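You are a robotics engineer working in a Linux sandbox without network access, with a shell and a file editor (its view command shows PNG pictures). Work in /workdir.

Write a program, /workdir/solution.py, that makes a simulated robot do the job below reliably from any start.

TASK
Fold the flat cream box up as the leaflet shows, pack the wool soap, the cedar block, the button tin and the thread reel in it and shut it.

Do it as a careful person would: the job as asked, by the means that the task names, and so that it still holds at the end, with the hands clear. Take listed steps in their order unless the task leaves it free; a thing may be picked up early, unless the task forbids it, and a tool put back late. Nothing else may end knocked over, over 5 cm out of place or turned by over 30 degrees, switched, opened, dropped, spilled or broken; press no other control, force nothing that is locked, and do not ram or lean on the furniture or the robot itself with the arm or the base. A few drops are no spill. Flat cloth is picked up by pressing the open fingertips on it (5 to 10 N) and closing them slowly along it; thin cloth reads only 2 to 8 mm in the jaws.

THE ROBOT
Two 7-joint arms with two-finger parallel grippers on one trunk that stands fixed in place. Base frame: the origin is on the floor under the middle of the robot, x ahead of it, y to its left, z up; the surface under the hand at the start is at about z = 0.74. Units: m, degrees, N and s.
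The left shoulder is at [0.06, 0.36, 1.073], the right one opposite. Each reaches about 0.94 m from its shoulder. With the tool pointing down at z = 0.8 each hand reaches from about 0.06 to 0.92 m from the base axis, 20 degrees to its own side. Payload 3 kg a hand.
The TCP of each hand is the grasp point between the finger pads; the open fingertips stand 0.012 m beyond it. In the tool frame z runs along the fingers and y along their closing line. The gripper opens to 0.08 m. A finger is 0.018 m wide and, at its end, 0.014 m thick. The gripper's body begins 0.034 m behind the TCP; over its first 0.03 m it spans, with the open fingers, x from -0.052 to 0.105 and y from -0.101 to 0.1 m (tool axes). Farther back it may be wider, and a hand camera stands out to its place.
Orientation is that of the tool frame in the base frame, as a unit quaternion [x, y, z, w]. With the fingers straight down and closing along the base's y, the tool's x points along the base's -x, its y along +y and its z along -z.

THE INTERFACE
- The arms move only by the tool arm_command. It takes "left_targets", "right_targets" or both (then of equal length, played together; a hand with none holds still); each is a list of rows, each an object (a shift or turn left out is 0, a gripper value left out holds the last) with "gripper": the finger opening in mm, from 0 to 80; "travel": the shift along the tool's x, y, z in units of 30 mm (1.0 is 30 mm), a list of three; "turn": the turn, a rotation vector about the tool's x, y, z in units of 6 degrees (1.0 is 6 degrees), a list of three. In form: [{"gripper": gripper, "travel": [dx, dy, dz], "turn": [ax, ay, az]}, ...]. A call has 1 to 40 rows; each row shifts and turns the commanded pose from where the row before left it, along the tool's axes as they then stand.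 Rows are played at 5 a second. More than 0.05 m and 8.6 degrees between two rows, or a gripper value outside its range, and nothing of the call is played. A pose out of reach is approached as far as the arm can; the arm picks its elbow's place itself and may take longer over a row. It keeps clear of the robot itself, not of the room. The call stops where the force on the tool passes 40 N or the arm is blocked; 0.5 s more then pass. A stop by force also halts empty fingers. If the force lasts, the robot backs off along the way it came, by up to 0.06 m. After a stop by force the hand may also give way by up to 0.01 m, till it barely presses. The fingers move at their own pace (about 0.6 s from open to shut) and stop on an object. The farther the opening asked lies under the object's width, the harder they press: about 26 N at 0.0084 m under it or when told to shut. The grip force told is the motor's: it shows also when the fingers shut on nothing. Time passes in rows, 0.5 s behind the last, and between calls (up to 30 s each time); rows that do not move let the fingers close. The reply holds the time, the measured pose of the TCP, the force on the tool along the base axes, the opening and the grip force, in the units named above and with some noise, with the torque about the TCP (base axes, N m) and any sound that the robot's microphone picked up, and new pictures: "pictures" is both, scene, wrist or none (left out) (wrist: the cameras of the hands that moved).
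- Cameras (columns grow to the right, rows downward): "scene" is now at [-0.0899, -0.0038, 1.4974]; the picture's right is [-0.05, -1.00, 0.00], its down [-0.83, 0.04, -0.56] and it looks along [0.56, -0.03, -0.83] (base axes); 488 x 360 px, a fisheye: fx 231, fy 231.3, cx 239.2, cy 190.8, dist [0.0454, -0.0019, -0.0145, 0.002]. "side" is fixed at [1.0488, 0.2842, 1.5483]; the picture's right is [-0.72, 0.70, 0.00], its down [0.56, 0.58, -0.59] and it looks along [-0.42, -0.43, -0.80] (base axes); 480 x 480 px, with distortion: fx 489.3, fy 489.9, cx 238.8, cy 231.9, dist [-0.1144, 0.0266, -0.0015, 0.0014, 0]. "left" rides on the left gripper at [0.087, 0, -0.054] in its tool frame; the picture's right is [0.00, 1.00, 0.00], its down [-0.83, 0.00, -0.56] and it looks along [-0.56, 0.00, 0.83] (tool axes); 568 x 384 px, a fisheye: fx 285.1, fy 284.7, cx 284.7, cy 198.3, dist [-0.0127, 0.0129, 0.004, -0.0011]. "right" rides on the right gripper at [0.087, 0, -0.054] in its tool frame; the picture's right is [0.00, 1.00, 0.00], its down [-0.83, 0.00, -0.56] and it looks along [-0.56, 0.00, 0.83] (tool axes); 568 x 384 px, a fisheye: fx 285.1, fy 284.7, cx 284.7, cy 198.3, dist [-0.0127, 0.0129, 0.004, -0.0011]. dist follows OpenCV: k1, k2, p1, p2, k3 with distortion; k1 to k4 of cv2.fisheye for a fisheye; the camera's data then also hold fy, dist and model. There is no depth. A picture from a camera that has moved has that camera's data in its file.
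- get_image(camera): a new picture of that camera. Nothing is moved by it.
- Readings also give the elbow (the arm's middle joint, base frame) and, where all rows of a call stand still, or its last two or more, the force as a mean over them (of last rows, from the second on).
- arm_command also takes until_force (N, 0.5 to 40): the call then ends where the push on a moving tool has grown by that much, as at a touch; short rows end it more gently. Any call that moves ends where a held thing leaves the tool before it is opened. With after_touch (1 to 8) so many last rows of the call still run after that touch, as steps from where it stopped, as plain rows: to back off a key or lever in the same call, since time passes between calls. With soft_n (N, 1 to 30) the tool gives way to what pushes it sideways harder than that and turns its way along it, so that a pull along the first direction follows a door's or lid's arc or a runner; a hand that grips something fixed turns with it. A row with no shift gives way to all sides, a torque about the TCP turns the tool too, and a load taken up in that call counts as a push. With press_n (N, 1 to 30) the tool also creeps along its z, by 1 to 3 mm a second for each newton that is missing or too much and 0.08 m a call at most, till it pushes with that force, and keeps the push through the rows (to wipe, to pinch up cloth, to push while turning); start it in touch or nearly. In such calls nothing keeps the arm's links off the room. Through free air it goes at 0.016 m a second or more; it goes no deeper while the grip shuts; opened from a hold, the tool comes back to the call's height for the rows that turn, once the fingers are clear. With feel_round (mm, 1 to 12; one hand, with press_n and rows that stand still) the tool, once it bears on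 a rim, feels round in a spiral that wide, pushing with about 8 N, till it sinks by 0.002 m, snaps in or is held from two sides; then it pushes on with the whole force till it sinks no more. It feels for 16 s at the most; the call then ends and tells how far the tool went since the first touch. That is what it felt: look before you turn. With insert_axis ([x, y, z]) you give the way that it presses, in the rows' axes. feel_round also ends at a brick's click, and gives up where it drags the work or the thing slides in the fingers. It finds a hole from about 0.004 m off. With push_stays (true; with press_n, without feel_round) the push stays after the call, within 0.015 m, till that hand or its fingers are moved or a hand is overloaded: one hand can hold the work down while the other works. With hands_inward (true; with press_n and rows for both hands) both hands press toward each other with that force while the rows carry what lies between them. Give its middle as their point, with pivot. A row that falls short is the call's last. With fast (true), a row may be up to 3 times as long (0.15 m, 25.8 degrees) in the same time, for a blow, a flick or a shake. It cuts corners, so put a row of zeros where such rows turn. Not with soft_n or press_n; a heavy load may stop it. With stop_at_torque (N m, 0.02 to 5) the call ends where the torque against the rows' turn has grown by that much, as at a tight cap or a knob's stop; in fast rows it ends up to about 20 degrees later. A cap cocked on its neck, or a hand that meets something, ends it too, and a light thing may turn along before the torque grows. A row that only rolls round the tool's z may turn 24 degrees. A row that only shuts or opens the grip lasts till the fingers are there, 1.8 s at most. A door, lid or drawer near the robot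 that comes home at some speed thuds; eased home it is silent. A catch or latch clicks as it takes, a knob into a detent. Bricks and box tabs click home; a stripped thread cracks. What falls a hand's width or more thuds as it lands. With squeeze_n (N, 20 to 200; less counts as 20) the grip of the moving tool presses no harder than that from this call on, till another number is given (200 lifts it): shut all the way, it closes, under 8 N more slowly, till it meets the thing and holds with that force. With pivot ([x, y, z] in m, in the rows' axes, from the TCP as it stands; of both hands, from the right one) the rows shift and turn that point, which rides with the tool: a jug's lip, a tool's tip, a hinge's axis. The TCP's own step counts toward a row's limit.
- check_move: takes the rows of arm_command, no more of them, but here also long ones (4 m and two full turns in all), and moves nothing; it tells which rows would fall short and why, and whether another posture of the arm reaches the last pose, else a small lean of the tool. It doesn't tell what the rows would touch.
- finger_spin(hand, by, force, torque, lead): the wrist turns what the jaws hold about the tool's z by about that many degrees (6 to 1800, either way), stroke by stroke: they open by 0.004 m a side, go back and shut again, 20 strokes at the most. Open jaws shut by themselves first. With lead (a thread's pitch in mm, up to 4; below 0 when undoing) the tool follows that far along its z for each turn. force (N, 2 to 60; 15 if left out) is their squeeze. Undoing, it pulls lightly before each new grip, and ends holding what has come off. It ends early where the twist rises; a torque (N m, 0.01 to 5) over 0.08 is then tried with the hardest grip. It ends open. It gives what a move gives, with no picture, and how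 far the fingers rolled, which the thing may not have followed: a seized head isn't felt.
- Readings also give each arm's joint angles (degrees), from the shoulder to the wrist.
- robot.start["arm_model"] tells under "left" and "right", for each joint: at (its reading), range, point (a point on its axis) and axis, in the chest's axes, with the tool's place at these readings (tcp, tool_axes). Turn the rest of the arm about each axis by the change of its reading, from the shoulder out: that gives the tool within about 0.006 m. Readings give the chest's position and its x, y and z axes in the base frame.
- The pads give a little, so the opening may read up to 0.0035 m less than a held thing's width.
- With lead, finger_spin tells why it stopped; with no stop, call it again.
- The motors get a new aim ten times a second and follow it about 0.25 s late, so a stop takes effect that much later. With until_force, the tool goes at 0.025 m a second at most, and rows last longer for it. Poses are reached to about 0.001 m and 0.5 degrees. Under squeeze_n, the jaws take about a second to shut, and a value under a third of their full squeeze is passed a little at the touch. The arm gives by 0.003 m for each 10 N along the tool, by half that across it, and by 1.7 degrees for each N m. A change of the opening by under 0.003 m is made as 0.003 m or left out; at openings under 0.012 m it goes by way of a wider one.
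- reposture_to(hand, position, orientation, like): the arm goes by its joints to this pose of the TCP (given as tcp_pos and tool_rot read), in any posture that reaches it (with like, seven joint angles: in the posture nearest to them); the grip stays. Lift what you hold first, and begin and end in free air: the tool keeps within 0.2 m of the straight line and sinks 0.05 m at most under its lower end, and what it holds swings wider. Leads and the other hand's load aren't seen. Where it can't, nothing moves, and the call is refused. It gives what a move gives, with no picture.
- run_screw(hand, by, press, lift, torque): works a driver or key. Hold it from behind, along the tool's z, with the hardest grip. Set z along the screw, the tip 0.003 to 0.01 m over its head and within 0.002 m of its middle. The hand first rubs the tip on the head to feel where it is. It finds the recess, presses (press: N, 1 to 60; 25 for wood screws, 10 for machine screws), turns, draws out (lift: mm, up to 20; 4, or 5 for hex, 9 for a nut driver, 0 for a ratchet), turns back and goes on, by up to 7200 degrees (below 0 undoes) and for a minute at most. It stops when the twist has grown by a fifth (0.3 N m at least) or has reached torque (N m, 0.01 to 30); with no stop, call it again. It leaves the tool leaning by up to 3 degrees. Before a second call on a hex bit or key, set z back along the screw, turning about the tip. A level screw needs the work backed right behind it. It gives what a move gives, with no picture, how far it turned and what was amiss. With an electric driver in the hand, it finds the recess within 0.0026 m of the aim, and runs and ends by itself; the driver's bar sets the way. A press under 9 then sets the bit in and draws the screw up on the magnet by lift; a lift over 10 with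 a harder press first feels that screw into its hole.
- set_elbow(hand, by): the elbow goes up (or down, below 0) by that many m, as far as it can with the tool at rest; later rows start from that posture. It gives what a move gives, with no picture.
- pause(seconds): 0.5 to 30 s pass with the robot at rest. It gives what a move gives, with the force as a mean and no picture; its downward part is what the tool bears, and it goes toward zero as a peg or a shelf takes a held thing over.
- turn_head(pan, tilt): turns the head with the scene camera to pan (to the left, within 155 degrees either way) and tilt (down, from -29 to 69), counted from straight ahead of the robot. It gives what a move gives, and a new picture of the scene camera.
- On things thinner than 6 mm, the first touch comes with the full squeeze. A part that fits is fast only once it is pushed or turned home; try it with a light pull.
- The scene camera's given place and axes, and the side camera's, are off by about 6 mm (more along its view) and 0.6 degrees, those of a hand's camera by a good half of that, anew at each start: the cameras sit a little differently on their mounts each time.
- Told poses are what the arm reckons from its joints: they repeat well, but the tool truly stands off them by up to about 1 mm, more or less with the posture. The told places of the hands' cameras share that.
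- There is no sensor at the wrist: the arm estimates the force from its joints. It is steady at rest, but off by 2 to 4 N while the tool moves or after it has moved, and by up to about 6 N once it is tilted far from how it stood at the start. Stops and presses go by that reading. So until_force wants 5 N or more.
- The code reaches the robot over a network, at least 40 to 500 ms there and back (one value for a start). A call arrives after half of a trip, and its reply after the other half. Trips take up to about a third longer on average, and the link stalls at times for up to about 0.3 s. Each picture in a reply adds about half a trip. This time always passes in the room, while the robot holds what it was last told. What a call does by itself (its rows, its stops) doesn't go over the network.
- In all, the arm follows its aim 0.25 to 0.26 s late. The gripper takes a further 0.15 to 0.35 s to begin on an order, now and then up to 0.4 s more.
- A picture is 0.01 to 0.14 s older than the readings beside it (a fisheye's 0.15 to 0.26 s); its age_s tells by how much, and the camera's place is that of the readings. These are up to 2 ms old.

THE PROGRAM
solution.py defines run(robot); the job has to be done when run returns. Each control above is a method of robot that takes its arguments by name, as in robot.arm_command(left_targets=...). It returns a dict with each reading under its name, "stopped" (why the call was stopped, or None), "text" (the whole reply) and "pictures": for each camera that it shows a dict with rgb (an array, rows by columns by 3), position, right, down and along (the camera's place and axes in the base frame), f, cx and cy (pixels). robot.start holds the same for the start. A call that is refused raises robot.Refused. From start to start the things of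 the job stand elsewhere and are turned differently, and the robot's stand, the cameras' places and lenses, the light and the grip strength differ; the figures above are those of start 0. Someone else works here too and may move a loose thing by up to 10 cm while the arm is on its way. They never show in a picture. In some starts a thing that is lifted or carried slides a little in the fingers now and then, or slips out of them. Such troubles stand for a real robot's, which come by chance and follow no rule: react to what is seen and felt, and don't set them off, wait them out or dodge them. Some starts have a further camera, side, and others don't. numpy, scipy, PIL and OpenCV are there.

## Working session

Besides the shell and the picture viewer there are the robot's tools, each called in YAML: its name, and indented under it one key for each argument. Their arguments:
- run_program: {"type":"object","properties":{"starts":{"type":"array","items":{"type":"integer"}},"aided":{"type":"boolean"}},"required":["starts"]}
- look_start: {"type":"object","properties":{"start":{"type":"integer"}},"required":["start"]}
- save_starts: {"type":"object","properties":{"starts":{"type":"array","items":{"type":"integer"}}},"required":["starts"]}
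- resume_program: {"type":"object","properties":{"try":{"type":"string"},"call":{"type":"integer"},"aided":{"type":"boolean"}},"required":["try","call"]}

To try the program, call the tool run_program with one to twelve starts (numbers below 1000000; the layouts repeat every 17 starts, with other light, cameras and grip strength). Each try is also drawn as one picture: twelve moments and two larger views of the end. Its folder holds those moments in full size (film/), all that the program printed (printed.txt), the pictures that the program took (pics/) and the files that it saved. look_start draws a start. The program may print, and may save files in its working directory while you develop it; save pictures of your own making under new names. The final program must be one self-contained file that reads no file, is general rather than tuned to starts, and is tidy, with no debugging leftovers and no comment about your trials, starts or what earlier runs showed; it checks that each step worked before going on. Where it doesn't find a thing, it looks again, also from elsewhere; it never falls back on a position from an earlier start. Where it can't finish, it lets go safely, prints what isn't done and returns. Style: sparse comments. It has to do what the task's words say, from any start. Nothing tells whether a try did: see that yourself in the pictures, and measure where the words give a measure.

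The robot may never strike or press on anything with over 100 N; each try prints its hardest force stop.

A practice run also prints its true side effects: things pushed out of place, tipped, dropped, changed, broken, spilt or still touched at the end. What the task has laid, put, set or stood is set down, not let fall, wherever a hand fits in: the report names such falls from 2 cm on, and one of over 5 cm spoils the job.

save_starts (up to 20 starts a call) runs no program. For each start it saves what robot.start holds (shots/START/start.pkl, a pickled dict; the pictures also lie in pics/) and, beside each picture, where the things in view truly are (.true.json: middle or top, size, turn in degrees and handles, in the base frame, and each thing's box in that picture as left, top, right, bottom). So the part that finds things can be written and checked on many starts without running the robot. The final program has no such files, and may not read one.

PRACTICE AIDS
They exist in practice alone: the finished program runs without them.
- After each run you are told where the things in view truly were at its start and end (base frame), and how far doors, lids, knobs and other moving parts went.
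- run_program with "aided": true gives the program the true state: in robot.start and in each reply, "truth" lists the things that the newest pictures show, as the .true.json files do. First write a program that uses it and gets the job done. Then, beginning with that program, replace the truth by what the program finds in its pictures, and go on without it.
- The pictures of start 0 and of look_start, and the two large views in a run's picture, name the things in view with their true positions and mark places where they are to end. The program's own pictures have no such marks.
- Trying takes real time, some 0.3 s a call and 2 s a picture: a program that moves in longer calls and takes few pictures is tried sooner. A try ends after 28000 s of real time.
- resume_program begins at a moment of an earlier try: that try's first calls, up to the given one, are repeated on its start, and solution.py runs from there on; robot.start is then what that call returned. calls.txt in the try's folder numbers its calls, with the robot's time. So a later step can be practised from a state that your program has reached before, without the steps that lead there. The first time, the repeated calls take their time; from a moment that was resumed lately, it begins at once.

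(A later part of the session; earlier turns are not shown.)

run_program:
  starts: [49,55,42,43,44,51]
  aided: true

```text
start 49: the program ran to its end; ended at 111 s after 76 calls; force stops 0; side effects: none; picture: runs/114_start49/film.png
truly, at the start (base frame, m): flat cream box middle [0.684, 0.075, 0.741], turned 160.0 degrees; wool soap middle [0.853, -0.043, 0.749], turned 25.0 degrees; flat cream box inside top [0.683, 0.074, 0.743], turned 160.0 degrees; cedar block middle [0.878, 0.155, 0.749], turned -126.0 degrees; button tin middle [0.482, 0.121, 0.749], turned -70.0 degrees; thread reel middle [0.478, -0.025, 0.75], turned 47.0 degrees; box leaflet middle [0.641, -0.35, 0.873], turned 168.0 degrees; flat cream box lid flap middle [0.601, -0.154, 0.741], turned to 0.0 degrees (shut 90.0, open 0.0); flat cream box right front ear middle [0.619, 0.192, 0.741], turned to -0.0 degrees (shut 90.0, open 0.0); flat cream box lid middle [0.627, -0.082, 0.741], turned to -0.0 degrees (shut 90.0, open 0.0); flat cream box inner wall middle [0.729, 0.199, 0.741], turned to 0.0 degrees (shut 90.0, open 0.0); flat cream box wall top middle [0.721, 0.178, 0.741], turned to -0.0 degrees (shut 90.0, open 0.0); flat cream box front wall middle [0.713, 0.156, 0.741], turned to -0.0 degrees (shut 90.0, open 0.0); flat cream box left lid wing middle [0.712, -0.115, 0.741], turned to 0.0 degrees (shut 90.0, open 0.0); flat cream box right side middle [0.589, 0.11, 0.741], turned to 0.0 degrees (shut 90.0, open 0.0); flat cream box right lid wing middle [0.54, -0.053, 0.741], turned to 0.0 degrees (shut 90.0, open 0.0)
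truly, at the end (base frame, m): flat cream box middle [0.631, 0.158, 0.742], turned 173.0 degrees; wool soap middle [0.853, -0.043, 0.749], turned 25.0 degrees; flat cream box inside top [0.631, 0.156, 0.743], turned 173.0 degrees; cedar block middle [0.878, 0.155, 0.749], turned -126.0 degrees; button tin middle [0.465, -0.091, 0.749], turned -64.0 degrees; thread reel middle [0.76, -0.089, 0.75], turned 47.0 degrees; box leaflet middle [0.641, -0.35, 0.873], turned 168.0 degrees; flat cream box left side middle [0.731, 0.145, 0.742], turned to 0.0 degrees (shut 90.0, open 0.0); flat cream box front wall middle [0.642, 0.243, 0.742], turned to 0.0 degrees (shut 90.0, open 0.0); flat cream box left front ear middle [0.742, 0.232, 0.742], turned to 0.0 degrees (shut 90.0, open 0.0); flat cream box wall top middle [0.645, 0.266, 0.742], turned to -0.0 degrees (shut 90.0, open 0.0); flat cream box back wall middle [0.62, 0.072, 0.742], turned to -0.0 degrees (shut 90.0, open 0.0); flat cream box lid flap middle [0.6, -0.084, 0.742], turned to 0.1 degrees (shut 90.0, open 0.0); flat cream box left back ear middle [0.72, 0.06, 0.742], turned to 0.0 degrees (shut 90.0, open 0.0); flat cream box inner wall middle [0.648, 0.288, 0.742], turned to -0.0 degrees (shut 90.0, open 0.0); flat cream box left lid wing middle [0.7, -0.022, 0.742], turned to 0.2 degrees (shut 90.0, open 0.0)
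truly, parts that move: flat cream box lid flap turns from 90 (shut) to 0 (open) degrees: 0 at the start, 0 to 0.1 on the way, 0.1 at the end; flat cream box right front ear turns from 90 (shut) to 0 (open) degrees: -0 at the start, -0 to 0.1 on the way, 0.1 at the end; flat cream box lid turns from 90 (shut) to 0 (open) degrees: -0 at the start, -0 to -0 on the way, 0 at the end; flat cream box inner wall turns from 90 (shut) to 0 (open) degrees: 0 at the start, 0 to 0 on the way, -0 at the end; flat cream box wall top turns from 90 (shut) to 0 (open) degrees: -0 at the start, -0 to -0 on the way, -0 at the end; flat cream box front wall turns from 90 (shut) to 0 (open) degrees: -0 at the start, -0 to -0 on the way, 0 at the end; flat cream box left lid wing turns from 90 (shut) to 0 (open) degrees: 0 at the start, 0 to 0.2 on the way, 0.2 at the end; flat cream box right side turns from 90 (shut) to 0 (open) degrees: 0 at the start, 0 to 0 on the way, 0 at the end

start 55: the program ran to its end; ended at 816 s after 460 calls; force stops 0; side effects: none; picture: runs/114_start55/film.png
truly, at the start (base frame, m): flat cream box middle [0.627, 0.084, 0.741], turned -8.0 degrees; wool soap middle [0.792, -0.119, 0.749], turned 122.0 degrees; flat cream box inside top [0.628, 0.086, 0.743], turned -8.0 degrees; cedar block middle [0.829, 0.187, 0.749], turned -78.0 degrees; button tin middle [0.454, 0.202, 0.749], turned -39.0 degrees; thread reel middle [0.449, 0.06, 0.75], turned -165.0 degrees; flat cream box inner wall middle [0.608, -0.046, 0.741], turned to 0.0 degrees (shut 90.0, open 0.0); box leaflet middle [0.708, -0.378, 0.873], turned 167.0 degrees; flat cream box wall top middle [0.611, -0.024, 0.741], turned to 0.0 degrees (shut 90.0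, open 0.0); flat cream box front wall middle [0.615, -0.001, 0.741], turned to -0.0 degrees (shut 90.0, open 0.0); flat cream box right front ear middle [0.714, -0.018, 0.741], turned to -0.0 degrees (shut 90.0, open 0.0); flat cream box left front ear middle [0.515, 0.012, 0.741], turned to 0.0 degrees (shut 90.0, open 0.0); flat cream box left lid wing middle [0.562, 0.265, 0.741], turned to 0.0 degrees (shut 90.0, open 0.0); flat cream box left back ear middle [0.54, 0.183, 0.741], turned to 0.0 degrees (shut 90.0, open 0.0); flat cream box right side middle [0.727, 0.069, 0.741], turned to 0.0 degrees (shut 90.0, open 0.0); flat cream box left side middle [0.527, 0.099, 0.741], turned to 0.0 degrees (shut 90.0, open 0.0)
truly, at the end (base frame, m): flat cream box middle [0.613, 0.024, 0.741], turned -1.0 degrees; wool soap middle [0.648, 0.015, 0.752], turned 179.0 degrees; flat cream box inside top [0.613, 0.025, 0.743], turned -1.0 degrees; cedar block middle [0.578, 0.012, 0.752], turned -1.0 degrees; button tin middle [0.582, 0.058, 0.752], turned -41.0 degrees; thread reel middle [0.645, 0.056, 0.753], turned 164.0 degrees; box leaflet middle [0.708, -0.378, 0.873], turned 167.0 degrees; flat cream box back wall middle [0.614, 0.091, 0.761], turned to 86.7 degrees (shut 90.0, open 0.0); flat cream box left back ear middle [0.555, 0.088, 0.761], turned to 89.2 degrees (shut 90.0, open 0.0); flat cream box right back ear middle [0.674, 0.086, 0.761], turned to 89.2 degrees (shut 90.0, open 0.0); flat cream box wall top middle [0.612, -0.04, 0.781], turned to 80.8 degrees (shut 90.0, open 0.0)
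truly, parts that move: flat cream box inner wall turns from 90 (shut) to 0 (open) degrees: 0 at the start, 0 to 108.2 on the way, 98 at the end; flat cream box wall top turns from 90 (shut) to 0 (open) degrees: 0 at the start, -0.2 to 98.6 on the way, 80.8 at the end; flat cream box front wall turns from 90 (shut) to 0 (open) degrees: -0 at the start, -0 to 90.8 on the way, 89.3 at the end; flat cream box right front ear turns from 90 (shut) to 0 (open) degrees: -0 at the start, -27.9 to 160.8 on the way, 89.5 at the end; flat cream box left front ear turns from 90 (shut) to 0 (open) degrees: 0 at the start, -43.5 to 159 on the way, 89.5 at the end; flat cream box left lid wing turns from 90 (shut) to 0 (open) degrees: 0 at the start, 0 to 160.9 on the way, 94.9 at the end; flat cream box left back ear turns from 90 (shut) to 0 (open) degrees: 0 at the start, -43.5 to 156.6 on the way, 89.2 at the end; flat cream box right side turns from 90 (shut) to 0 (open) degrees: 0 at the start, 0 to 146.2 on the way, 88.3 at the end

start 42: the program ran to its end; ended at 763 s after 400 calls; force stops 0; side effects: none; picture: runs/114_start42/film.png
truly, at the start (base frame, m): flat cream box middle [0.553, 0.043, 0.741], turned -178.0 degrees; wool soap middle [0.828, -0.059, 0.749], turned -1.0 degrees; flat cream box inside top [0.553, 0.041, 0.743], turned -178.0 degrees; cedar block middle [0.793, -0.144, 0.749], turned 5.0 degrees; button tin middle [0.335, 0.14, 0.749], turned 158.0 degrees; thread reel middle [0.363, -0.063, 0.75], turned -16.0 degrees; flat cream box lid flap middle [0.563, -0.201, 0.741], turned to 0.0 degrees (shut 90.0, open 0.0); flat cream box inner wall middle [0.547, 0.175, 0.741], turned to 0.0 degrees (shut 90.0, open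 0.0); box leaflet middle [0.549, -0.414, 0.873], turned -173.0 degrees; flat cream box wall top middle [0.548, 0.152, 0.741], turned to -0.0 degrees (shut 90.0, open 0.0); flat cream box front wall middle [0.549, 0.129, 0.741], turned to -0.0 degrees (shut 90.0, open 0.0); flat cream box lid middle [0.56, -0.124, 0.741], turned to 0.0 degrees (shut 90.0, open 0.0); flat cream box left front ear middle [0.65, 0.134, 0.741], turned to -0.0 degrees (shut 90.0, open 0.0); flat cream box left lid wing middle [0.651, -0.123, 0.741], turned to 0.0 degrees (shut 90.0, open 0.0); flat cream box right lid wing middle [0.468, -0.13, 0.741], turned to 0.0 degrees (shut 90.0, open 0.0); flat cream box right front ear middle [0.448, 0.126, 0.741], turned to -0.0 degrees (shut 90.0, open 0.0)
truly, at the end (base frame, m): flat cream box middle [0.573, 0.077, 0.741], turned -179.0 degrees; wool soap middle [0.536, 0.084, 0.752], turned 2.0 degrees; flat cream box inside top [0.573, 0.076, 0.743], turned -179.0 degrees; cedar block middle [0.607, 0.088, 0.752], turned 2.0 degrees; button tin middle [0.605, 0.045, 0.752], turned 159.0 degrees; thread reel middle [0.542, 0.041, 0.753], turned -14.0 degrees; box leaflet middle [0.549, -0.414, 0.873], turned -173.0 degrees; flat cream box wall top middle [0.572, 0.141, 0.781], turned to 80.8 degrees (shut 90.0, open 0.0); flat cream box front wall middle [0.571, 0.144, 0.761], turned to 89.3 degrees (shut 90.0, open 0.0); flat cream box left front ear middle [0.629, 0.142, 0.761], turned to 89.5 degrees (shut 90.0, open 0.0); flat cream box inner wall middle [0.572, 0.137, 0.762], turned to 98.0 degrees (shut 90.0, open 0.0); flat cream box lid flap middle [0.572, 0.133, 0.765], turned to 85.8 degrees (shut 90.0, open 0.0); flat cream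 box right front ear middle [0.515, 0.139, 0.76], turned to 89.5 degrees (shut 90.0, open 0.0); flat cream box lid middle [0.573, 0.07, 0.78], turned to 93.4 degrees (shut 90.0, open 0.0); flat cream box left lid wing middle [0.649, 0.074, 0.766], turned to 94.7 degrees (shut 90.0, open 0.0); flat cream box left side middle [0.655, 0.079, 0.761], turned to 89.0 degrees (shut 90.0, open 0.0)
truly, parts that move: flat cream box lid flap turns from 90 (shut) to 0 (open) degrees: 0 at the start, 0 to 101 on the way, 85.8 at the end; flat cream box inner wall turns from 90 (shut) to 0 (open) degrees: 0 at the start, -0.1 to 101.3 on the way, 98 at the end; flat cream box wall top turns from 90 (shut) to 0 (open) degrees: -0 at the start, -0 to 98.6 on the way, 80.8 at the end; flat cream box front wall turns from 90 (shut) to 0 (open) degrees: -0 at the start, -0 to 90.4 on the way, 89.3 at the end; flat cream box lid turns from 90 (shut) to 0 (open) degrees: 0 at the start, -0.1 to 93.4 on the way, 93.4 at the end; flat cream box left front ear turns from 90 (shut) to 0 (open) degrees: -0 at the start, -28 to 156.9 on the way, 89.5 at the end; flat cream box left lid wing turns from 90 (shut) to 0 (open) degrees: 0 at the start, 0 to 162.1 on the way, 94.7 at the end; flat cream box right lid wing turns from 90 (shut) to 0 (open) degrees: 0 at the start, 0 to 159.5 on the way, 94.2 at the end

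start 43: the program ran to its end; ended at 708 s after 387 calls; force stops 0; side effects: none; picture: runs/114_start43/film.png
truly, at the start (base frame, m): flat cream box middle [0.631, -0.127, 0.741], turned 159.0 degrees; wool soap middle [0.77, -0.28, 0.749], turned 99.0 degrees; flat cream box inside top [0.631, -0.128, 0.743], turned 159.0 degrees; cedar block middle [0.855, -0.138, 0.749], turned 16.0 degrees; button tin middle [0.407, -0.063, 0.749], turned 78.0 degrees; thread reel middle [0.393, -0.203, 0.75], turned 90.0 degrees; box leaflet middle [0.619, -0.488, 0.873], turned -172.0 degrees; flat cream box lid flap middle [0.545, -0.355, 0.741], turned to 0.0 degrees (shut 90.0, open 0.0); flat cream box lid middle [0.572, -0.283, 0.741], turned to -0.0 degrees (shut 90.0, open 0.0); flat cream box left lid wing middle [0.657, -0.318, 0.741], turned to 0.0 degrees (shut 90.0, open 0.0); flat cream box right lid wing middle [0.486, -0.253, 0.741], turned to 0.0 degrees (shut 90.0, open 0.0); flat cream box inner wall middle [0.678, -0.004, 0.741], turned to 0.0 degrees (shut 90.0, open 0.0); flat cream box back wall middle [0.601, -0.207, 0.741], turned to -0.0 degrees (shut 90.0, open 0.0); flat cream box wall top middle [0.67, -0.025, 0.741], turned to -0.0 degrees (shut 90.0, open 0.0); flat cream box left back ear middle [0.695, -0.242, 0.741], turned to 0.0 degrees (shut 90.0, open 0.0); flat cream box right front ear middle [0.568, -0.009, 0.741], turned to -0.0 degrees (shut 90.0, open 0.0)
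truly, at the end (base frame, m): flat cream box middle [0.583, 0.012, 0.741], turned 179.0 degrees; wool soap middle [0.548, 0.021, 0.752], turned 179.0 degrees; flat cream box inside top [0.583, 0.01, 0.743], turned 179.0 degrees; cedar block middle [0.619, 0.022, 0.752], turned 179.0 degrees; button tin middle [0.613, -0.022, 0.752], turned 78.0 degrees; thread reel middle [0.55, -0.021, 0.753], turned 119.0 degrees; box leaflet middle [0.619, -0.488, 0.873], turned -172.0 degrees; flat cream box wall top middle [0.584, 0.075, 0.781], turned to 80.5 degrees (shut 90.0, open 0.0); flat cream box front wall middle [0.585, 0.079, 0.761], turned to 89.3 degrees (shut 90.0, open 0.0); flat cream box lid flap middle [0.584, 0.067, 0.768], turned to 86.8 degrees (shut 90.0, open 0.0); flat cream box inner wall middle [0.584, 0.072, 0.762], turned to 98.3 degrees (shut 90.0, open 0.0); flat cream box left front ear middle [0.642, 0.074, 0.761], turned to 89.5 degrees (shut 90.0, open 0.0); flat cream box right front ear middle [0.527, 0.077, 0.761], turned to 89.5 degrees (shut 90.0, open 0.0); flat cream box back wall middle [0.581, -0.056, 0.761], turned to 86.6 degrees (shut 90.0, open 0.0)
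truly, parts that move: flat cream box lid flap turns from 90 (shut) to 0 (open) degrees: 0 at the start, 0 to 106.3 on the way, 86.8 at the end; flat cream box lid turns from 90 (shut) to 0 (open) degrees: -0 at the start, -0 to 92.2 on the way, 92.2 at the end; flat cream box left lid wing turns from 90 (shut) to 0 (open) degrees: 0 at the start, 0 to 162.9 on the way, 96.3 at the end; flat cream box right lid wing turns from 90 (shut) to 0 (open) degrees: 0 at the start, 0 to 158.1 on the way, 93.5 at the end; flat cream box inner wall turns from 90 (shut) to 0 (open) degrees: 0 at the start, -0.1 to 103.2 on the way, 98.3 at the end; flat cream box back wall turns from 90 (shut) to 0 (open) degrees: -0 at the start, -0.1 to 90.6 on the way, 86.6 at the end; flat cream box wall top turns from 90 (shut) to 0 (open) degrees: -0 at the start, -0.5 to 98.7 on the way, 80.5 at the end; flat cream box left back ear turns from 90 (shut) to 0 (open) degrees: 0 at the start, -28 to 156.7 on the way, 89.2 at the end

start 44: the program ran to its end; ended at 798 s after 399 calls; force stops 0; side effects: none; picture: runs/114_start44/film.png
truly, at the start (base frame, m): flat cream box middle [0.627, -0.09, 0.741], turned 164.0 degrees; wool soap middle [0.857, -0.115, 0.749], turned 164.0 degrees; flat cream box inside top [0.626, -0.092, 0.743], turned 164.0 degrees; cedar block middle [0.802, 0.028, 0.749], turned 41.0 degrees; button tin middle [0.401, -0.046, 0.749], turned 71.0 degrees; thread reel middle [0.447, -0.124, 0.75], turned -50.0 degrees; flat cream box inner wall middle [0.663, 0.036, 0.741], turned to 0.0 degrees (shut 90.0, open 0.0); flat cream box wall top middle [0.657, 0.015, 0.741], turned to -0.0 degrees (shut 90.0, open 0.0); flat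 cream box front wall middle [0.65, -0.007, 0.741], turned to -0.0 degrees (shut 90.0, open 0.0); flat cream box right front ear middle [0.554, 0.022, 0.741], turned to -0.0 degrees (shut 90.0, open 0.0); flat cream box lid flap middle [0.56, -0.325, 0.741], turned to 0.0 degrees (shut 90.0, open 0.0); flat cream box lid middle [0.581, -0.251, 0.741], turned to -0.0 degrees (shut 90.0, open 0.0); flat cream box right lid wing middle [0.492, -0.228, 0.741], turned to 0.0 degrees (shut 90.0, open 0.0); flat cream box left front ear middle [0.748, -0.034, 0.741], turned to -0.0 degrees (shut 90.0, open 0.0); flat cream box back wall middle [0.603, -0.173, 0.741], turned to -0.0 degrees (shut 90.0, open 0.0); flat cream box left lid wing middle [0.668, -0.278, 0.741], turned to 0.0 degrees (shut 90.0, open 0.0)
truly, at the end (base frame, m): flat cream box middle [0.581, 0.01, 0.741], turned 179.0 degrees; wool soap middle [0.546, 0.019, 0.752], turned 180.0 degrees; flat cream box inside top [0.581, 0.009, 0.743], turned 179.0 degrees; cedar block middle [0.617, 0.021, 0.752], turned 0.0 degrees; button tin middle [0.612, -0.025, 0.752], turned 71.0 degrees; thread reel middle [0.548, -0.026, 0.753], turned 9.0 degrees; box leaflet middle [0.654, -0.546, 0.873], turned -171.0 degrees; flat cream box wall top middle [0.581, 0.074, 0.781], turned to 80.2 degrees (shut 90.0, open 0.0); flat cream box front wall middle [0.581, 0.077, 0.761], turned to 89.3 degrees (shut 90.0, open 0.0); flat cream box inner wall middle [0.581, 0.07, 0.762], turned to 98.6 degrees (shut 90.0, open 0.0); flat cream box left front ear middle [0.639, 0.073, 0.761], turned to 89.5 degrees (shut 90.0, open 0.0); flat cream box lid flap middle [0.581, 0.065, 0.764], turned to 85.5 degrees (shut 90.0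, open 0.0); flat cream box right front ear middle [0.524, 0.074, 0.761], turned to 89.5 degrees (shut 90.0, open 0.0); flat cream box back wall middle [0.58, -0.057, 0.761], turned to 86.8 degrees (shut 90.0, open 0.0)
truly, parts that move: flat cream box inner wall turns from 90 (shut) to 0 (open) degrees: 0 at the start, 0 to 109.1 on the way, 98.6 at the end; flat cream box wall top turns from 90 (shut) to 0 (open) degrees: -0 at the start, -0 to 98.4 on the way, 80.2 at the end; flat cream box front wall turns from 90 (shut) to 0 (open) degrees: -0 at the start, -0 to 89.9 on the way, 89.3 at the end; flat cream box right front ear turns from 90 (shut) to 0 (open) degrees: -0 at the start, -50.7 to 158.7 on the way, 89.5 at the end; flat cream box lid flap turns from 90 (shut) to 0 (open) degrees: 0 at the start, 0 to 94.6 on the way, 85.5 at the end; flat cream box lid turns from 90 (shut) to 0 (open) degrees: -0 at the start, -0 to 93.8 on the way, 93.8 at the end; flat cream box right lid wing turns from 90 (shut) to 0 (open) degrees: 0 at the start, 0 to 160.1 on the way, 94.5 at the end; flat cream box left front ear turns from 90 (shut) to 0 (open) degrees: -0 at the start, -27.9 to 161.8 on the way, 89.5 at the end

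start 51: the program ran to its end; ended at 737 s after 408 calls; force stops 0; side effects: none; picture: runs/114_start51/film.png
truly, at the start (base frame, m): flat cream box middle [0.593, -0.021, 0.741], turned -175.0 degrees; wool soap middle [0.826, 0.024, 0.749], turned -48.0 degrees; flat cream box inside top [0.593, -0.023, 0.743], turned -175.0 degrees; cedar block middle [0.783, -0.215, 0.749], turned -140.0 degrees; button tin middle [0.395, -0.03, 0.749], turned 49.0 degrees; thread reel middle [0.446, -0.148, 0.75], turned 32.0 degrees; flat cream box right lid wing middle [0.518, -0.198, 0.741], turned to 0.0 degrees (shut 90.0, open 0.0); box leaflet middle [0.661, -0.431, 0.873], turned -180.0 degrees; flat cream box lid flap middle [0.615, -0.264, 0.741], turned to 0.0 degrees (shut 90.0, open 0.0); flat cream box lid middle [0.608, -0.187, 0.741], turned to -0.0 degrees (shut 90.0, open 0.0); flat cream box right back ear middle [0.501, -0.115, 0.741], turned to 0.0 degrees (shut 90.0, open 0.0); flat cream box back wall middle [0.601, -0.107, 0.741], turned to -0.0 degrees (shut 90.0, open 0.0); flat cream box inner wall middle [0.581, 0.11, 0.741], turned to 0.0 degrees (shut 90.0, open 0.0); flat cream box left lid wing middle [0.7, -0.182, 0.741], turned to 0.0 degrees (shut 90.0, open 0.0); flat cream box wall top middle [0.583, 0.088, 0.741], turned to -0.0 degrees (shut 90.0, open 0.0); flat cream box right side middle [0.492, -0.03, 0.741], turned to 0.0 degrees (shut 90.0, open 0.0)
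truly, at the end (base frame, m): flat cream box middle [0.58, 0.062, 0.741], turned -178.0 degrees; wool soap middle [0.543, 0.068, 0.752], turned 2.0 degrees; flat cream box inside top [0.58, 0.061, 0.743], turned -178.0 degrees; cedar block middle [0.616, 0.075, 0.752], turned -178.0 degrees; button tin middle [0.611, 0.03, 0.752], turned 51.0 degrees; thread reel middle [0.548, 0.024, 0.753], turned -56.0 degrees; box leaflet middle [0.661, -0.431, 0.873], turned -180.0 degrees; flat cream box wall top middle [0.578, 0.126, 0.781], turned to 80.6 degrees (shut 90.0, open 0.0); flat cream box front wall middle [0.578, 0.129, 0.761], turned to 89.3 degrees (shut 90.0, open 0.0); flat cream box left front ear middle [0.635, 0.127, 0.761], turned to 89.5 degrees (shut 90.0, open 0.0); flat cream box inner wall middle [0.578, 0.122, 0.762], turned to 98.2 degrees (shut 90.0, open 0.0); flat cream box lid flap middle [0.578, 0.118, 0.764], turned to 85.4 degrees (shut 90.0, open 0.0); flat cream box right front ear middle [0.521, 0.124, 0.761], turned to 89.5 degrees (shut 90.0, open 0.0); flat cream box lid middle [0.58, 0.055, 0.78], turned to 93.9 degrees (shut 90.0, open 0.0); flat cream box left lid wing middle [0.655, 0.059, 0.765], turned to 96.0 degrees (shut 90.0, open 0.0); flat cream box left side middle [0.661, 0.065, 0.761], turned to 89.1 degrees (shut 90.0, open 0.0)
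truly, parts that move: flat cream box right lid wing turns from 90 (shut) to 0 (open) degrees: 0 at the start, 0 to 156.5 on the way, 92.2 at the end; flat cream box lid flap turns from 90 (shut) to 0 (open) degrees: 0 at the start, 0 to 96.3 on the way, 85.4 at the end; flat cream box lid turns from 90 (shut) to 0 (open) degrees: -0 at the start, -0 to 93.9 on the way, 93.9 at the end; flat cream box right back ear turns from 90 (shut) to 0 (open) degrees: 0 at the start, -54 to 153.7 on the way, 89.3 at the end; flat cream box back wall turns from 90 (shut) to 0 (open) degrees: -0 at the start, -0.2 to 90.6 on the way, 86.8 at the end; flat cream box inner wall turns from 90 (shut) to 0 (open) degrees: 0 at the start, 0 to 108.1 on the way, 98.2 at the end; flat cream box left lid wing turns from 90 (shut) to 0 (open) degrees: 0 at the start, 0 to 163.3 on the way, 96 at the end; flat cream box wall top turns from 90 (shut) to 0 (open) degrees: -0 at the start, -0.4 to 98.6 on the way, 80.6 at the end
```

```bash
cd /workdir/new && sed -i "s/        elif ': stopped in row' not in l:/        elif l.endswith('as the arm can: row 1') or 'row 1 (row 1: the wrist' in l: cur.append('R'+l.split()[1])\n        elif ': stopped in row' not in l:/; s/l.replace('heard: ','')/l.replace('heard: ','').replace(' hand out of reach, approached as far as the arm can','')/" sm; ./sm 6
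```

```text
02:27:04
=== 114_start42
  survey 22 near 288 left 196 foot -306 | 
  arrange 33  | 
  fold_sides 74  | 55 Rside=90; 74 Lside=86
  fold_ears 112  | 92 Rside=81 Rbe=89 Lside=81 Lbe=88; 112 Rside=91 Rfe=93 Lside=86 Lfe=89
  fold_front 159  | R128; 130 front=12; H149; NOTE 151 click, click; 159 front=89 rim=86(80) inner=82(98)
  fold_wings 227  | 177 Rwing=5; R191; 193 Rwing=13; 207 Rwing=94; R225; 227 Lwing=96
  fold_flap 246  | 246 flap=51
  raise_back_wall 269  | NOTE 260 right: row 1 (row 1: the arm would meet the other arm; short by 0.009 m and 2.0 degrees)
  pack 375  | 281 soap r0/-29/31 826,-59 off 0,-2 e 0,-1,0,0; 300 soap l0/0/49 736,150 off 1,-1 e 1,-1,-1,0; 317 block r345/-29/52 791,-142 off 0,-1 e -1,0,-1,0; 336 block l0/0/49 736,151 off -3,-1 e -1,0,1,0; 353 tin l90/0/49 338,141 off 0,-2 e -1,-2,0,0; 370 reel l90/0/49 363,-62 off 1,-2 e 0,-2,0,0
  shut 399  | 399 back=89 lid=92 flap=44(86)
   ALL DONE
=== 114_start43
  survey 22 near 332 left 100 foot -387 | 
  arrange 81  | button tin: nothing in the fingers; INSPECT 39 button tin [268. -63.] 21 None e[ 2. -1.] z9 tilt 0; 39 tin r270/0/11 404,-61 off 24,87 e 2,-1,0,0; 52 tin l90/0/11 404,27 off 2,1 e 2,1,0,0; 65 ag0.11 ERR[-26.6, 14.6]; 65 ag0.10 ERR[-27.0, 15.2]; 65 ag0.15 ERR[-24.3, 6.1]
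  fold_sides 122  | 103 Rside=87; 122 Lside=87
  fold_ears 160  | 140 Rside=83 Rbe=88 Lside=80 Lbe=92; 160 Rside=89 Rfe=90 Lside=86 Lfe=90
  fold_front 207  | 177 front=13; H195; H197; NOTE 199 click, click; 207 front=89 rim=85(80) inner=75(99)
  fold_wings 249  | R228; 230 Rwing=93; 249 Lwing=97
  fold_flap 269  | R267; 269 flap=52
  raise_back_wall 293  | 
  pack 362  | 306 soap r180/0/49 765,-276 off 1,1 e 0,1,1,0; 323 block r0/-19/51 850,-134 off 0,0 e 0,-0,0,0; 340 tin l90/0/49 382,29 off 1,-2 e 1,-2,0,0; 357 reel l60/0/49 389,-201 off 1,0 e 1,-2,0,0
  shut 386  | 386 back=88 lid=92 flap=57(87)
   ALL DONE
=== 114_start44
  survey 22 near 332 left 100 foot -453 | 
  arrange 77  | 34 tin r270/0/11 401,-47 off 0,-1 e 0,0,0,0; 48 reel r270/0/11 446,-125 off 0,-1 e -1,0,0,0; 61 ag0.14 ERR[-24.5, 9.1]; 61 ag0.14 ERR[-24.6, 9.7]; 61 ag0.17 ERR[-24.1, 2.9]
  fold_sides 118  | 99 Rside=88; 118 Lside=87
  fold_ears 156  | 136 Rside=81 Rbe=89 Lside=77 Lbe=91; 156 Rside=90 Rfe=92 Lside=86 Lfe=93
  fold_front 203  | 173 front=14; H192; NOTE 195 click, click; 203 front=89 rim=80 inner=84(99)
  fold_wings 245  | R224; 226 Rwing=94; 245 Lwing=96
  fold_flap 264  | 264 flap=52
  raise_back_wall 288  | 
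  pack 374  | 301 soap r180/-19/12 854,-112 off -1,0 e -1,0,1,0; 318 soap r180/0/49 743,-52 off 2,1 e -1,1,0,0; 335 block r0/-19/51 800,28 off 1,-1 e -1,-1,-1,0; 352 tin l90/0/49 380,-49 off 1,-3 e 0,-2,0,0; 369 reel l30/0/49 384,-125 off 1,-2 e 1,-2,0,0
  shut 398  | 398 back=88 lid=92 flap=52(86)
   ALL DONE
=== 114_start49
  survey 22 near 380 left 248 foot -237 | 
   34 tin l90/0/29 481,122 off 1,0 e 0,-1,0,0; 48 reel r270/0/11 476,-24 off 0,-1 e 0,0,0,0; 61 ag0.07 ERR[-43.0, 5.8]; 61 ag0.06 ERR[-45.5, 6.6]; 61 ag0.08 ERR[-41.0, 5.7]; 61 ag0.23 ERR[-358.1, 24.1]; 61 ag0.21 ERR[-358.1, -21.0]; <run_path>.Failed: the box is not to be seen ['drive', 'arrange', 'look', 'find_box']
=== 114_start51
  survey 22 near 328 left 148 foot -332 | 
  arrange 69  | 34 tin r270/0/10 392,-31 off 0,0 e 0,0,0,0; 48 reel r270/0/10 441,-150 off -0,2 e -0,1,0,0
  fold_sides 110  | 91 Rside=89; 110 Lside=86
  fold_ears 148  | 128 Rside=83 Rbe=88 Lside=80 Lbe=88; 148 Rside=90 Rfe=90 Lside=87 Lfe=91
  fold_front 196  | R150; 166 front=13; H184; H186; NOTE 188 click, click; 196 front=90 rim=87(80) inner=79(98)
  fold_wings 254  | R213; 215 Rwing=7; 234 Rwing=93; R252; 254 Lwing=98
  fold_flap 273  | 273 flap=50
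  raise_back_wall 297  | 
  pack 383  | 310 soap l180/19/30 818,25 off 2,-2 e 0,-2,0,0; 327 soap l0/0/49 742,102 off 1,-0 e 1,-0,-1,0; 344 block r180/10/50 776,-215 off 2,1 e 1,-0,-1,0; 361 tin l90/0/49 380,-32 off -1,-1 e -1,-2,0,0; 378 reel l180/0/49 440,-190 off -1,0 e -1,-0,0,0
  shut 407  | 407 back=92(87) lid=88(94) flap=43(85)
   ALL DONE
=== 114_start55
  survey 22 near 376 left 240 foot -255 | 
  arrange 83  | 34 soap r180/-10/11 786,-119 off 0,1 e -1,1,0,0; 48 tin l90/0/28 448,199 off 1,1 e 1,0,0,0; 62 reel l90/0/10 443,57 off -0,-1 e -0,-1,0,0
  fold_sides 124  | 105 Rside=86; 124 Lside=88
  fold_ears 162  | 142 Rside=80 Rbe=89 Lside=81 Lbe=90; 162 Rside=87 Rfe=93 Lside=89 Lfe=91
  fold_front 222  | 179 front=2; 193 front=12; NOTE 214 click, click; 222 front=91 rim=52(81) inner=42(98)
  fold_wings 264  | 244 Rwing=99; R262; 264 Lwing=96
  fold_flap 284  | R282; 284 flap=50
  raise_back_wall 320  | STOP 288 stopped in row 7 (right hand): the arm was blocked (forearm on something outside); the commanded pose is now t; 293 back=-0 flap=51; STOP 294 stopped in row 8 (right hand): the arm was blocked; the commanded pose is now the measured one; 299 back=-0 flap=52
  pack 435  | wool soap: nothing in the fingers; 333 flap=52(44); INSPECT 338 wool soap [ 262. -186.] -1 None e[2. 2.] z9 tilt 0; 338 soap r0/10/50 812,-119 off 222,-181 e 2,2,-6,0; 354 soap r180/-19/51 873,-167 off 0,0 e 1,-0,-1,0; 371 block l0/19/30 819,185 off 0,1 e 0,0,0,0; 388 block r180/-10/50 780,-47 off 0,-1 e -2,-0,1,0; 405 tin r270/0/49 421,-131 off -2,4 e -1,4,0,0; 426 flap=52(44); INSPECT 431 thread reel [32. 32.] 1 None e[ 1. -1.] z13 tilt 0; 431 reel r300/0/49 420,55 off 0,-3 e 1,-1,0,0
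  shut 459  | 459 back=93(87) lid=87(93) flap=52(86)
   ALL DONE
```

```bash
cd /workdir/new; ls; wc -l p*.py; cat p4_find.py
```

```text
bld
c1.py
c2.py
c3.py
c4.py
c5.py
chk_col.py
dbg.py
drop.tpl
ed.py
extra.py
lg
mk
o1.py
o2.py
o3.py
o4.py
o5.py
o6.py
o7.py
o8.py
off.py
p0_math.py
p1_arms.py
p2_model.py
p3_eyes.py
p4_find.py
p5_bench.py
p6_move.py
p7_fold.py
p8_shut.py
r1.py
sm
t1.py
t2.py
t3.py
t4.py
vt.py
   74 p0_math.py
  192 p1_arms.py
  130 p2_model.py
  164 p3_eyes.py
  262 p4_find.py
  207 p5_bench.py
  234 p6_move.py
  315 p7_fold.py
  213 p8_shut.py
 1791 total
# ---------------------------------------------------------------- finding things

CELL = 4.0
GRID = np.stack(np.meshgrid(np.arange(200, 1050, CELL), np.arange(-620, 480, CELL), [0], indexing='ij'), -1)[:, :, 0]


def cell_of(points):
    return np.round((np.asarray(points)[..., :2] - GRID[0, 0, :2]) / CELL).astype(int)


def paint(polygons, shape=GRID.shape[:2], origin=GRID[0, 0, :2]):
    mask = np.zeros(shape, np.uint8)
    for corners in polygons:
        cv2.fillConvexPoly(mask, cv2.convexHull(np.round((corners[:, :2] - origin) / CELL * 8).astype(np.int32)[:, ::-1]), 1, shift=3)
    return mask


def cast(eye, points, height):
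    return eye + (points - eye) * (eye[2] - height) / (eye[2] - points[:, 2:])


def distance_from(mask):
    return CELL * cv2.distanceTransform(1 - mask.astype(np.uint8), cv2.DIST_L2, 5)


def from_above(view, height, solids=()):
    """The picture laid on a level plane, and where it is to be trusted."""
    points = GRID + height * Z
    return view.read(view.project(points)), view.sees_map(points, solids)


def warmth(tones):
    return tones[..., 1] - 0.5 * tones[..., 2]


def box_guesses(view, box, yaws, reach=330):
    """Poses of the box at which its outline best parts pale card from warm wood."""
    height = box.origin[2]
    tones, seen = from_above(view, height)
    middle = seen & (np.abs(GRID[..., :2] - box.origin[:2]).max(-1) < 230)
    wood = np.percentile(warmth(tones)[middle], 70)
    warm = np.where(seen, np.clip((warmth(tones) - wood) / 0.12 + 0.5, -0.5, 0.5), 0).astype(np.float32)
    rated = []
    for yaw in yaws:
        turned = box.but(turn=yaw - box.yaw)
        centre = turned.world(55 * Y)
        inside = paint([cast(view.eye, corners, height) - centre for corners in turned.corners()], (121, 121), -60 * CELL)
        ring = (distance_from(inside) < 14) & (inside == 0)
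        rim = (distance_from(1 - inside) < 14) & (inside > 0)
        score = cv2.filter2D(warm, -1, (ring / ring.sum() - rim / rim.sum()).astype(np.float32))
        score[np.abs(GRID[..., :2] - centre[:2]).max(-1) > reach] = -1
        k = np.unravel_index(score.argmax(), score.shape)
        rated.append((score[k], turned.but(GRID[k] + height * Z - centre)))
    guesses = []
    for _, guess in sorted(rated, key=lambda pair: -pair[0]):
        if all(abs(wrap(guess.yaw - other.yaw)) > 20 for other in guesses):
            guesses.append(guess)
    return guesses[:3]


def wood_tone(view, box):
    tones, seen = from_above(view, box.origin[2], solids=box.solids())
    gap = distance_from(paint(box.corners()))
    tones = tones[seen & (gap > 8) & (gap < 90)]
    if len(tones) < 50:
        return None
    return np.median(tones[warmth(tones) > np.percentile(warmth(tones), 40)], 0)


class Table:
    """The bare part of the table: its near edge, its left edge and the foot of the leaflet."""

    def __init__(self, view, box, covered):
        self.height = box.origin[2]
        tones, seen = from_above(view, self.height)
        off = cv2.blur(tones, (2, 2)) - wood_tone(view, box)
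        wood = (warmth(off) > -0.085) & (warmth(off) < 0.15) & (off[..., 0] > -1)
        bare = cv2.morphologyEx((wood | covered).astype(np.uint8), cv2.MORPH_OPEN, np.ones((3, 3)))
        labels = cv2.connectedComponents(bare, connectivity=4)[1]
        bare = labels == labels[tuple(cell_of(box.origin))]
        bare = cv2.morphologyEx(bare.astype(np.uint8), cv2.MORPH_CLOSE, np.ones((3, 3))) > 0
        xs, ys = GRID[:, 0, 0], GRID[0, :, 1]
        beside = (ys > box.origin[1] - 200) & (ys < box.origin[1] + 50)
        self.near = np.median(xs[bare[:, beside].argmax(0)])
        rows = (xs > self.near + 30) & (xs < 950)
        self.left = np.percentile(ys[::-1][bare[rows, ::-1].argmax(1)], 30)
        rows = (xs > self.near + 140) & (xs < self.near + 470)
        stops = ~bare[rows] & (ys < self.left - 350)
        x, y = xs[rows], ys[::-1][stops[:, ::-1].argmax(1)]
        i, j = np.triu_indices(len(x), 15)
        self.slope = np.median((y[j] - y[i]) / (x[j] - x[i]))
        self.offset = np.median(y - self.slope * x)
        on_top = (GRID[..., 0] > self.near + 12) & (GRID[..., 1] < self.left - 12)
        self.free = distance_from(on_top & ~bare)
        self.top = on_top & (GRID[..., 1] > self.foot(GRID[..., 0]))

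    def foot(self, x):
        return self.offset + self.slope * x

    def leaflet_gap(self, points):
        """Distance in front of the leaflet, which leans away from its foot."""
        rise = np.clip(points[:, 2] - self.height, 0, None)
        return np.maximum(0.8 * (points[:, 1] - self.foot(points[:, 0]) + 0.7 * rise), rise - 270)


Tip = collections.namedtuple('Tip', 'turn angle middle')


def tipped_axes(yaw, turn, angle):
    """The axes of a thing that leans by angle toward the bearing turn from its length."""
    return Rotation.from_euler('ZYZ', np.transpose([yaw + turn, angle, -turn]), degrees=True).as_matrix()


class Thing:
    """One of the things to pack; its colour is rated against the wood, and a share of its top lacks it."""

    def __init__(self, name, size, is_round, plain, slot, colour):
        self.name, self.size, self.round, self.plain, self.colour = name, vec(*size), is_round, plain, colour
        self.slot, self.place, self.yaw, self.tip = vec(*slot, CARD), None, 0.0, None
        self.sure = 0.16 if plain == 1 else 0.42
        self.snags, self.stations = [], []

    @property
    def radius(self):
        return self.size[0] / 2 if self.round else np.linalg.norm(self.size[:2]) / 2

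    def rate(self, tones):
        return self.colour(tones[..., 1], tones[..., 2])

    def level(self, height, yaw, share=1):
        ring = cs(np.arange(0, 360, 18)).T if self.round else vec((1, -1), (-1, -1), (-1, 2 * share - 1), (1, 2 * share - 1))
        return np.c_[ring * self.size[:2] / 2, np.full(len(ring), height)] @ rot(Z, yaw).T

    def corners(self, yaw):
        return np.vstack([self.level(0, yaw), self.level(self.size[2], yaw)])

    def body(self):
        """Its corners as it lies, from the spot under its middle."""
        if not self.tip:
            return self.corners(self.yaw)
        return (self.corners(0) - self.size * Z / 2) @ tipped_axes(self.yaw, *self.tip[:2]).T + self.tip.middle * Z

    def skin(self):
        """Points 4 mm apart on the coloured part of its surface, about its middle, and their normals."""
        half = self.size / 2
        xs, ys, zs = (np.linspace(2 - h, h - 2, round(h / 2)) for h in half)
        if self.round:
            rim = [(half[0] * out, out) for out in cs(np.arange(0, 360, np.degrees(4 / half[0]))).T]
        else:
            rim = [((s * half[0], y), (s, 0)) for s in SIDES for y in ys] + [((x, s * half[1]), (0, s)) for s in SIDES for x in xs]
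        faces = [((*point, z), (*out, 0)) for point, out in rim for z in zs]
        faces += [((x, y, s * half[2]), s * Z) for s, plain in ((1, self.plain), (-1, int(self.plain))) for x in xs for y in ys
                  if np.hypot(x, y) < self.radius and y > (2 * plain - 1) * half[1]]
        return np.array(faces).swapaxes(0, 1)

    def solid(self):
        sides = cs(self.yaw + np.arange(0, 360, 45 if self.round else 90)).T
        normals = np.vstack([np.c_[sides, np.zeros(len(sides))], Z])
        return normals, ((self.body() + self.place) @ normals.T).max(0)

    def template(self, eye, yaw, cell):
        """Its coloured part less its surroundings, and its plain part, as cast from the eye on the level of its middle."""
        def shadow(points):
            fine = paint([cast(eye, points, self.size[2] / 2) * 3 * CELL / cell], (3 * n, 3 * n), -CELL * (3 * n - 1) / 2)
            return fine.reshape(n, 3, n, 3).mean((1, 3))

        n = 2 * int(64 / cell) + 1
        whole = shadow(self.corners(yaw))
        coloured = whole * (1 - shadow(self.level(self.size[2], yaw, self.plain))) if self.plain else whole
        around = cv2.dilate(whole, cv2.getStructuringElement(cv2.MORPH_ELLIPSE, (2 * int(7 / cell) + 1,) * 2)) - coloured
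        parts = coloured / (coloured.sum() + 1) - around / around.sum(), (whole - coloured) / whole.sum()
        return np.float32(parts), coloured.sum() * cell ** 2

    def match(self, views, near, reach, cell, yaws, solids=()):
        """The best place and yaw within reach of near, and how well the best view bears them out."""
        steps = cell * np.arange(-int(reach / cell) - int(64 / cell), int(reach / cell) + int(64 / cell) + 1)
        points = near + np.stack(np.meshgrid(steps, steps, self.size[2] / 2, indexing='ij'), -1)[:, :, 0]
        scores, hints, weights = [], [], []
        for view in views:
            tones = view.read(view.project(points))
            glare = ramp(tones[..., 0], 5.3, 5.45)
            seen = view.sees_map(points, solids)
            rating = np.float32((np.maximum(self.rate(tones - view.wood), glare / 2) - 0.5) * seen)
            pale = np.float32(ramp(-warmth(tones - view.wood), 0.04, 0.16) * seen * (not self.round))
            templates = [self.template(view.eye - near, yaw, cell) for yaw in yaws]
            scores.append([cv2.matchTemplate(rating, parts[0], cv2.TM_CCORR) for parts, _ in templates])
            hints.append([cv2.matchTemplate(pale, parts[1], cv2.TM_CCORR) for parts, _ in templates])
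            weights.append(templates[0][1] * (view.eye - near)[2] / np.linalg.norm(view.eye - near) ** 3)
        total = np.tensordot(weights, scores + 0.6 * np.array(hints), 1)
        k, i, j = np.unravel_index(total.argmax(), total.shape)
        return near + cell * (vec(i, j, 0) - int(reach / cell) * (X + Y)), yaws[k], max(score[k][i, j] for score in scores)

    def fit(self, views, near, reach, solids=()):
        turns = [0] if self.round else np.arange(0, 360 if self.plain else 180, 15)
        place, yaw, _ = self.match(views, near, reach, 3, turns, solids)
        return self.match(views, place, 6, 1, [0] if self.round else yaw + np.arange(-14, 15, 2), solids)

    def search(self, views, height, allowed, solids=()):
        """Tries the spots of the table that show most of its colour."""
        total, seen_by = 0, 0.01
        for view in views:
            tones, seen = from_above(view, height + self.size[2] / 2, solids=solids)
            rating = self.rate(tones - view.wood) * seen
            total = total + cv2.blur(rating, (7, 7)) - 1.3 * cv2.blur(rating, (31, 31))
            seen_by = seen_by + seen
        total, found = total / seen_by * allowed, []
        for _ in range(4):
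            near = GRID[np.unravel_index(total.argmax(), total.shape)] + height * Z
            total[np.linalg.norm(GRID[..., :2] - near[:2], axis=2) < 45] = 0
            found.append(self.fit(views, near, 27, solids))
        return max(found, key=lambda guess: guess[2])

    def fit_tipped(self, views, near, solids):
        """Place, yaw and tip, in any attitude, at which its surface covers most of its colour, and the share that does."""
        def lie(x, y, gap, yaw, turn, angle):
            R = tipped_axes(yaw, turn, angle)
            return R, np.transpose([x, y, np.maximum(gap, 0) - (R @ corners.T)[..., 2, :].min(-1)])

        def cover(guesses):
            R, middle = lie(*guesses)
            places, facing = points @ R.swapaxes(1, 2) + middle[:, None], normals @ R.swapaxes(1, 2)
            cell = tuple(np.moveaxis(np.clip(np.round((places - space[0, 0, 0]) / 4), 0, 39).astype(int), -1, 0))
            coloured = whole = 0
            for view, rating, seen in zip(views, ratings, sights):
                toward = view.eye - near - places
                area = np.maximum((facing * toward).sum(2), 0) / np.linalg.norm(toward, axis=2) ** 3 * seen[cell]
                coloured = coloured + (area * view.read(view.project(near + places), rating)).sum(1)
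                whole = whole + area.sum(1)
            return (0.2 + self.sure / 2) * whole - coloured, coloured / (whole + 1e-4)

        def solve(gap, turn, angles):
            bounds = (-40, 40), (-40, 40), (-10, gap), (0, 360), (turn, turn), angles
            return differential_evolution(lambda guesses: cover(guesses)[0], bounds, strategy='rand1bin', maxiter=80, popsize=12,
                                          tol=0, seed=0, polish=False, vectorized=True, updating='deferred')

        (points, normals), corners = self.skin(), self.corners(0) - self.size * Z / 2
        space = np.moveaxis(4 * np.indices((40, 40, 40)), 0, -1) + (-78, -78, 4)
        ratings = [np.float32(self.rate(view.tones - view.wood)) for view in views]
        sights = [view.sees(near + space.reshape(-1, 3), solids).reshape(space.shape[:3]) for view in views]
        flat = [solve(6, 0, angles) for angles in ((0, 1), (179, 180))]
        free = [solve(45, turn, (-180, 180)) for turn in ([0] if self.round else [0, 90])]
        best = min([(1.06 * run.fun, *run.x) for run in flat] + [(run.fun, *run.x) for run in free])[1:]
        (x, y, middle), (gap, yaw, turn, angle) = lie(*best)[1], best[2:]
        tip = Tip(int(turn), angle, middle) if gap > 10 or abs(wrap(angle, 180)) > 12 else None
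        return near + (x, y, 0), yaw, tip, cover(vec(best).T)[1][0]


def ramp(value, low, high):
    return np.clip((value - low) / (high - low), 0, 1)


def make_things():
    return [Thing('wool soap', (56, 36, 19), False, 0.33, (36, -9),
                  lambda red, blue: ramp(-red, 0.19, 0.28) * ramp(blue, 0.13, 0.22)),
            Thing('cedar block', (55, 32, 18), False, 0, (-36, -12),
                  lambda red, blue: ramp(red, 0.12, 0.22) * ramp(-red, -0.6, -0.48) * ramp(blue + 0.4 * red, -0.08, -0.02)),
            Thing('button tin', (42, 42, 18), True, 0, (-31, 33),
                  lambda red, blue: ramp(-red, 0.15, 0.25) * ramp(-red - blue, 0.15, 0.3)),
            Thing('thread reel', (32, 32, 21), True, 1, (32, 35),
                  lambda red, blue: ramp(red, 0.35, 0.6) * ramp(blue, -0.2, -0.1))]
```

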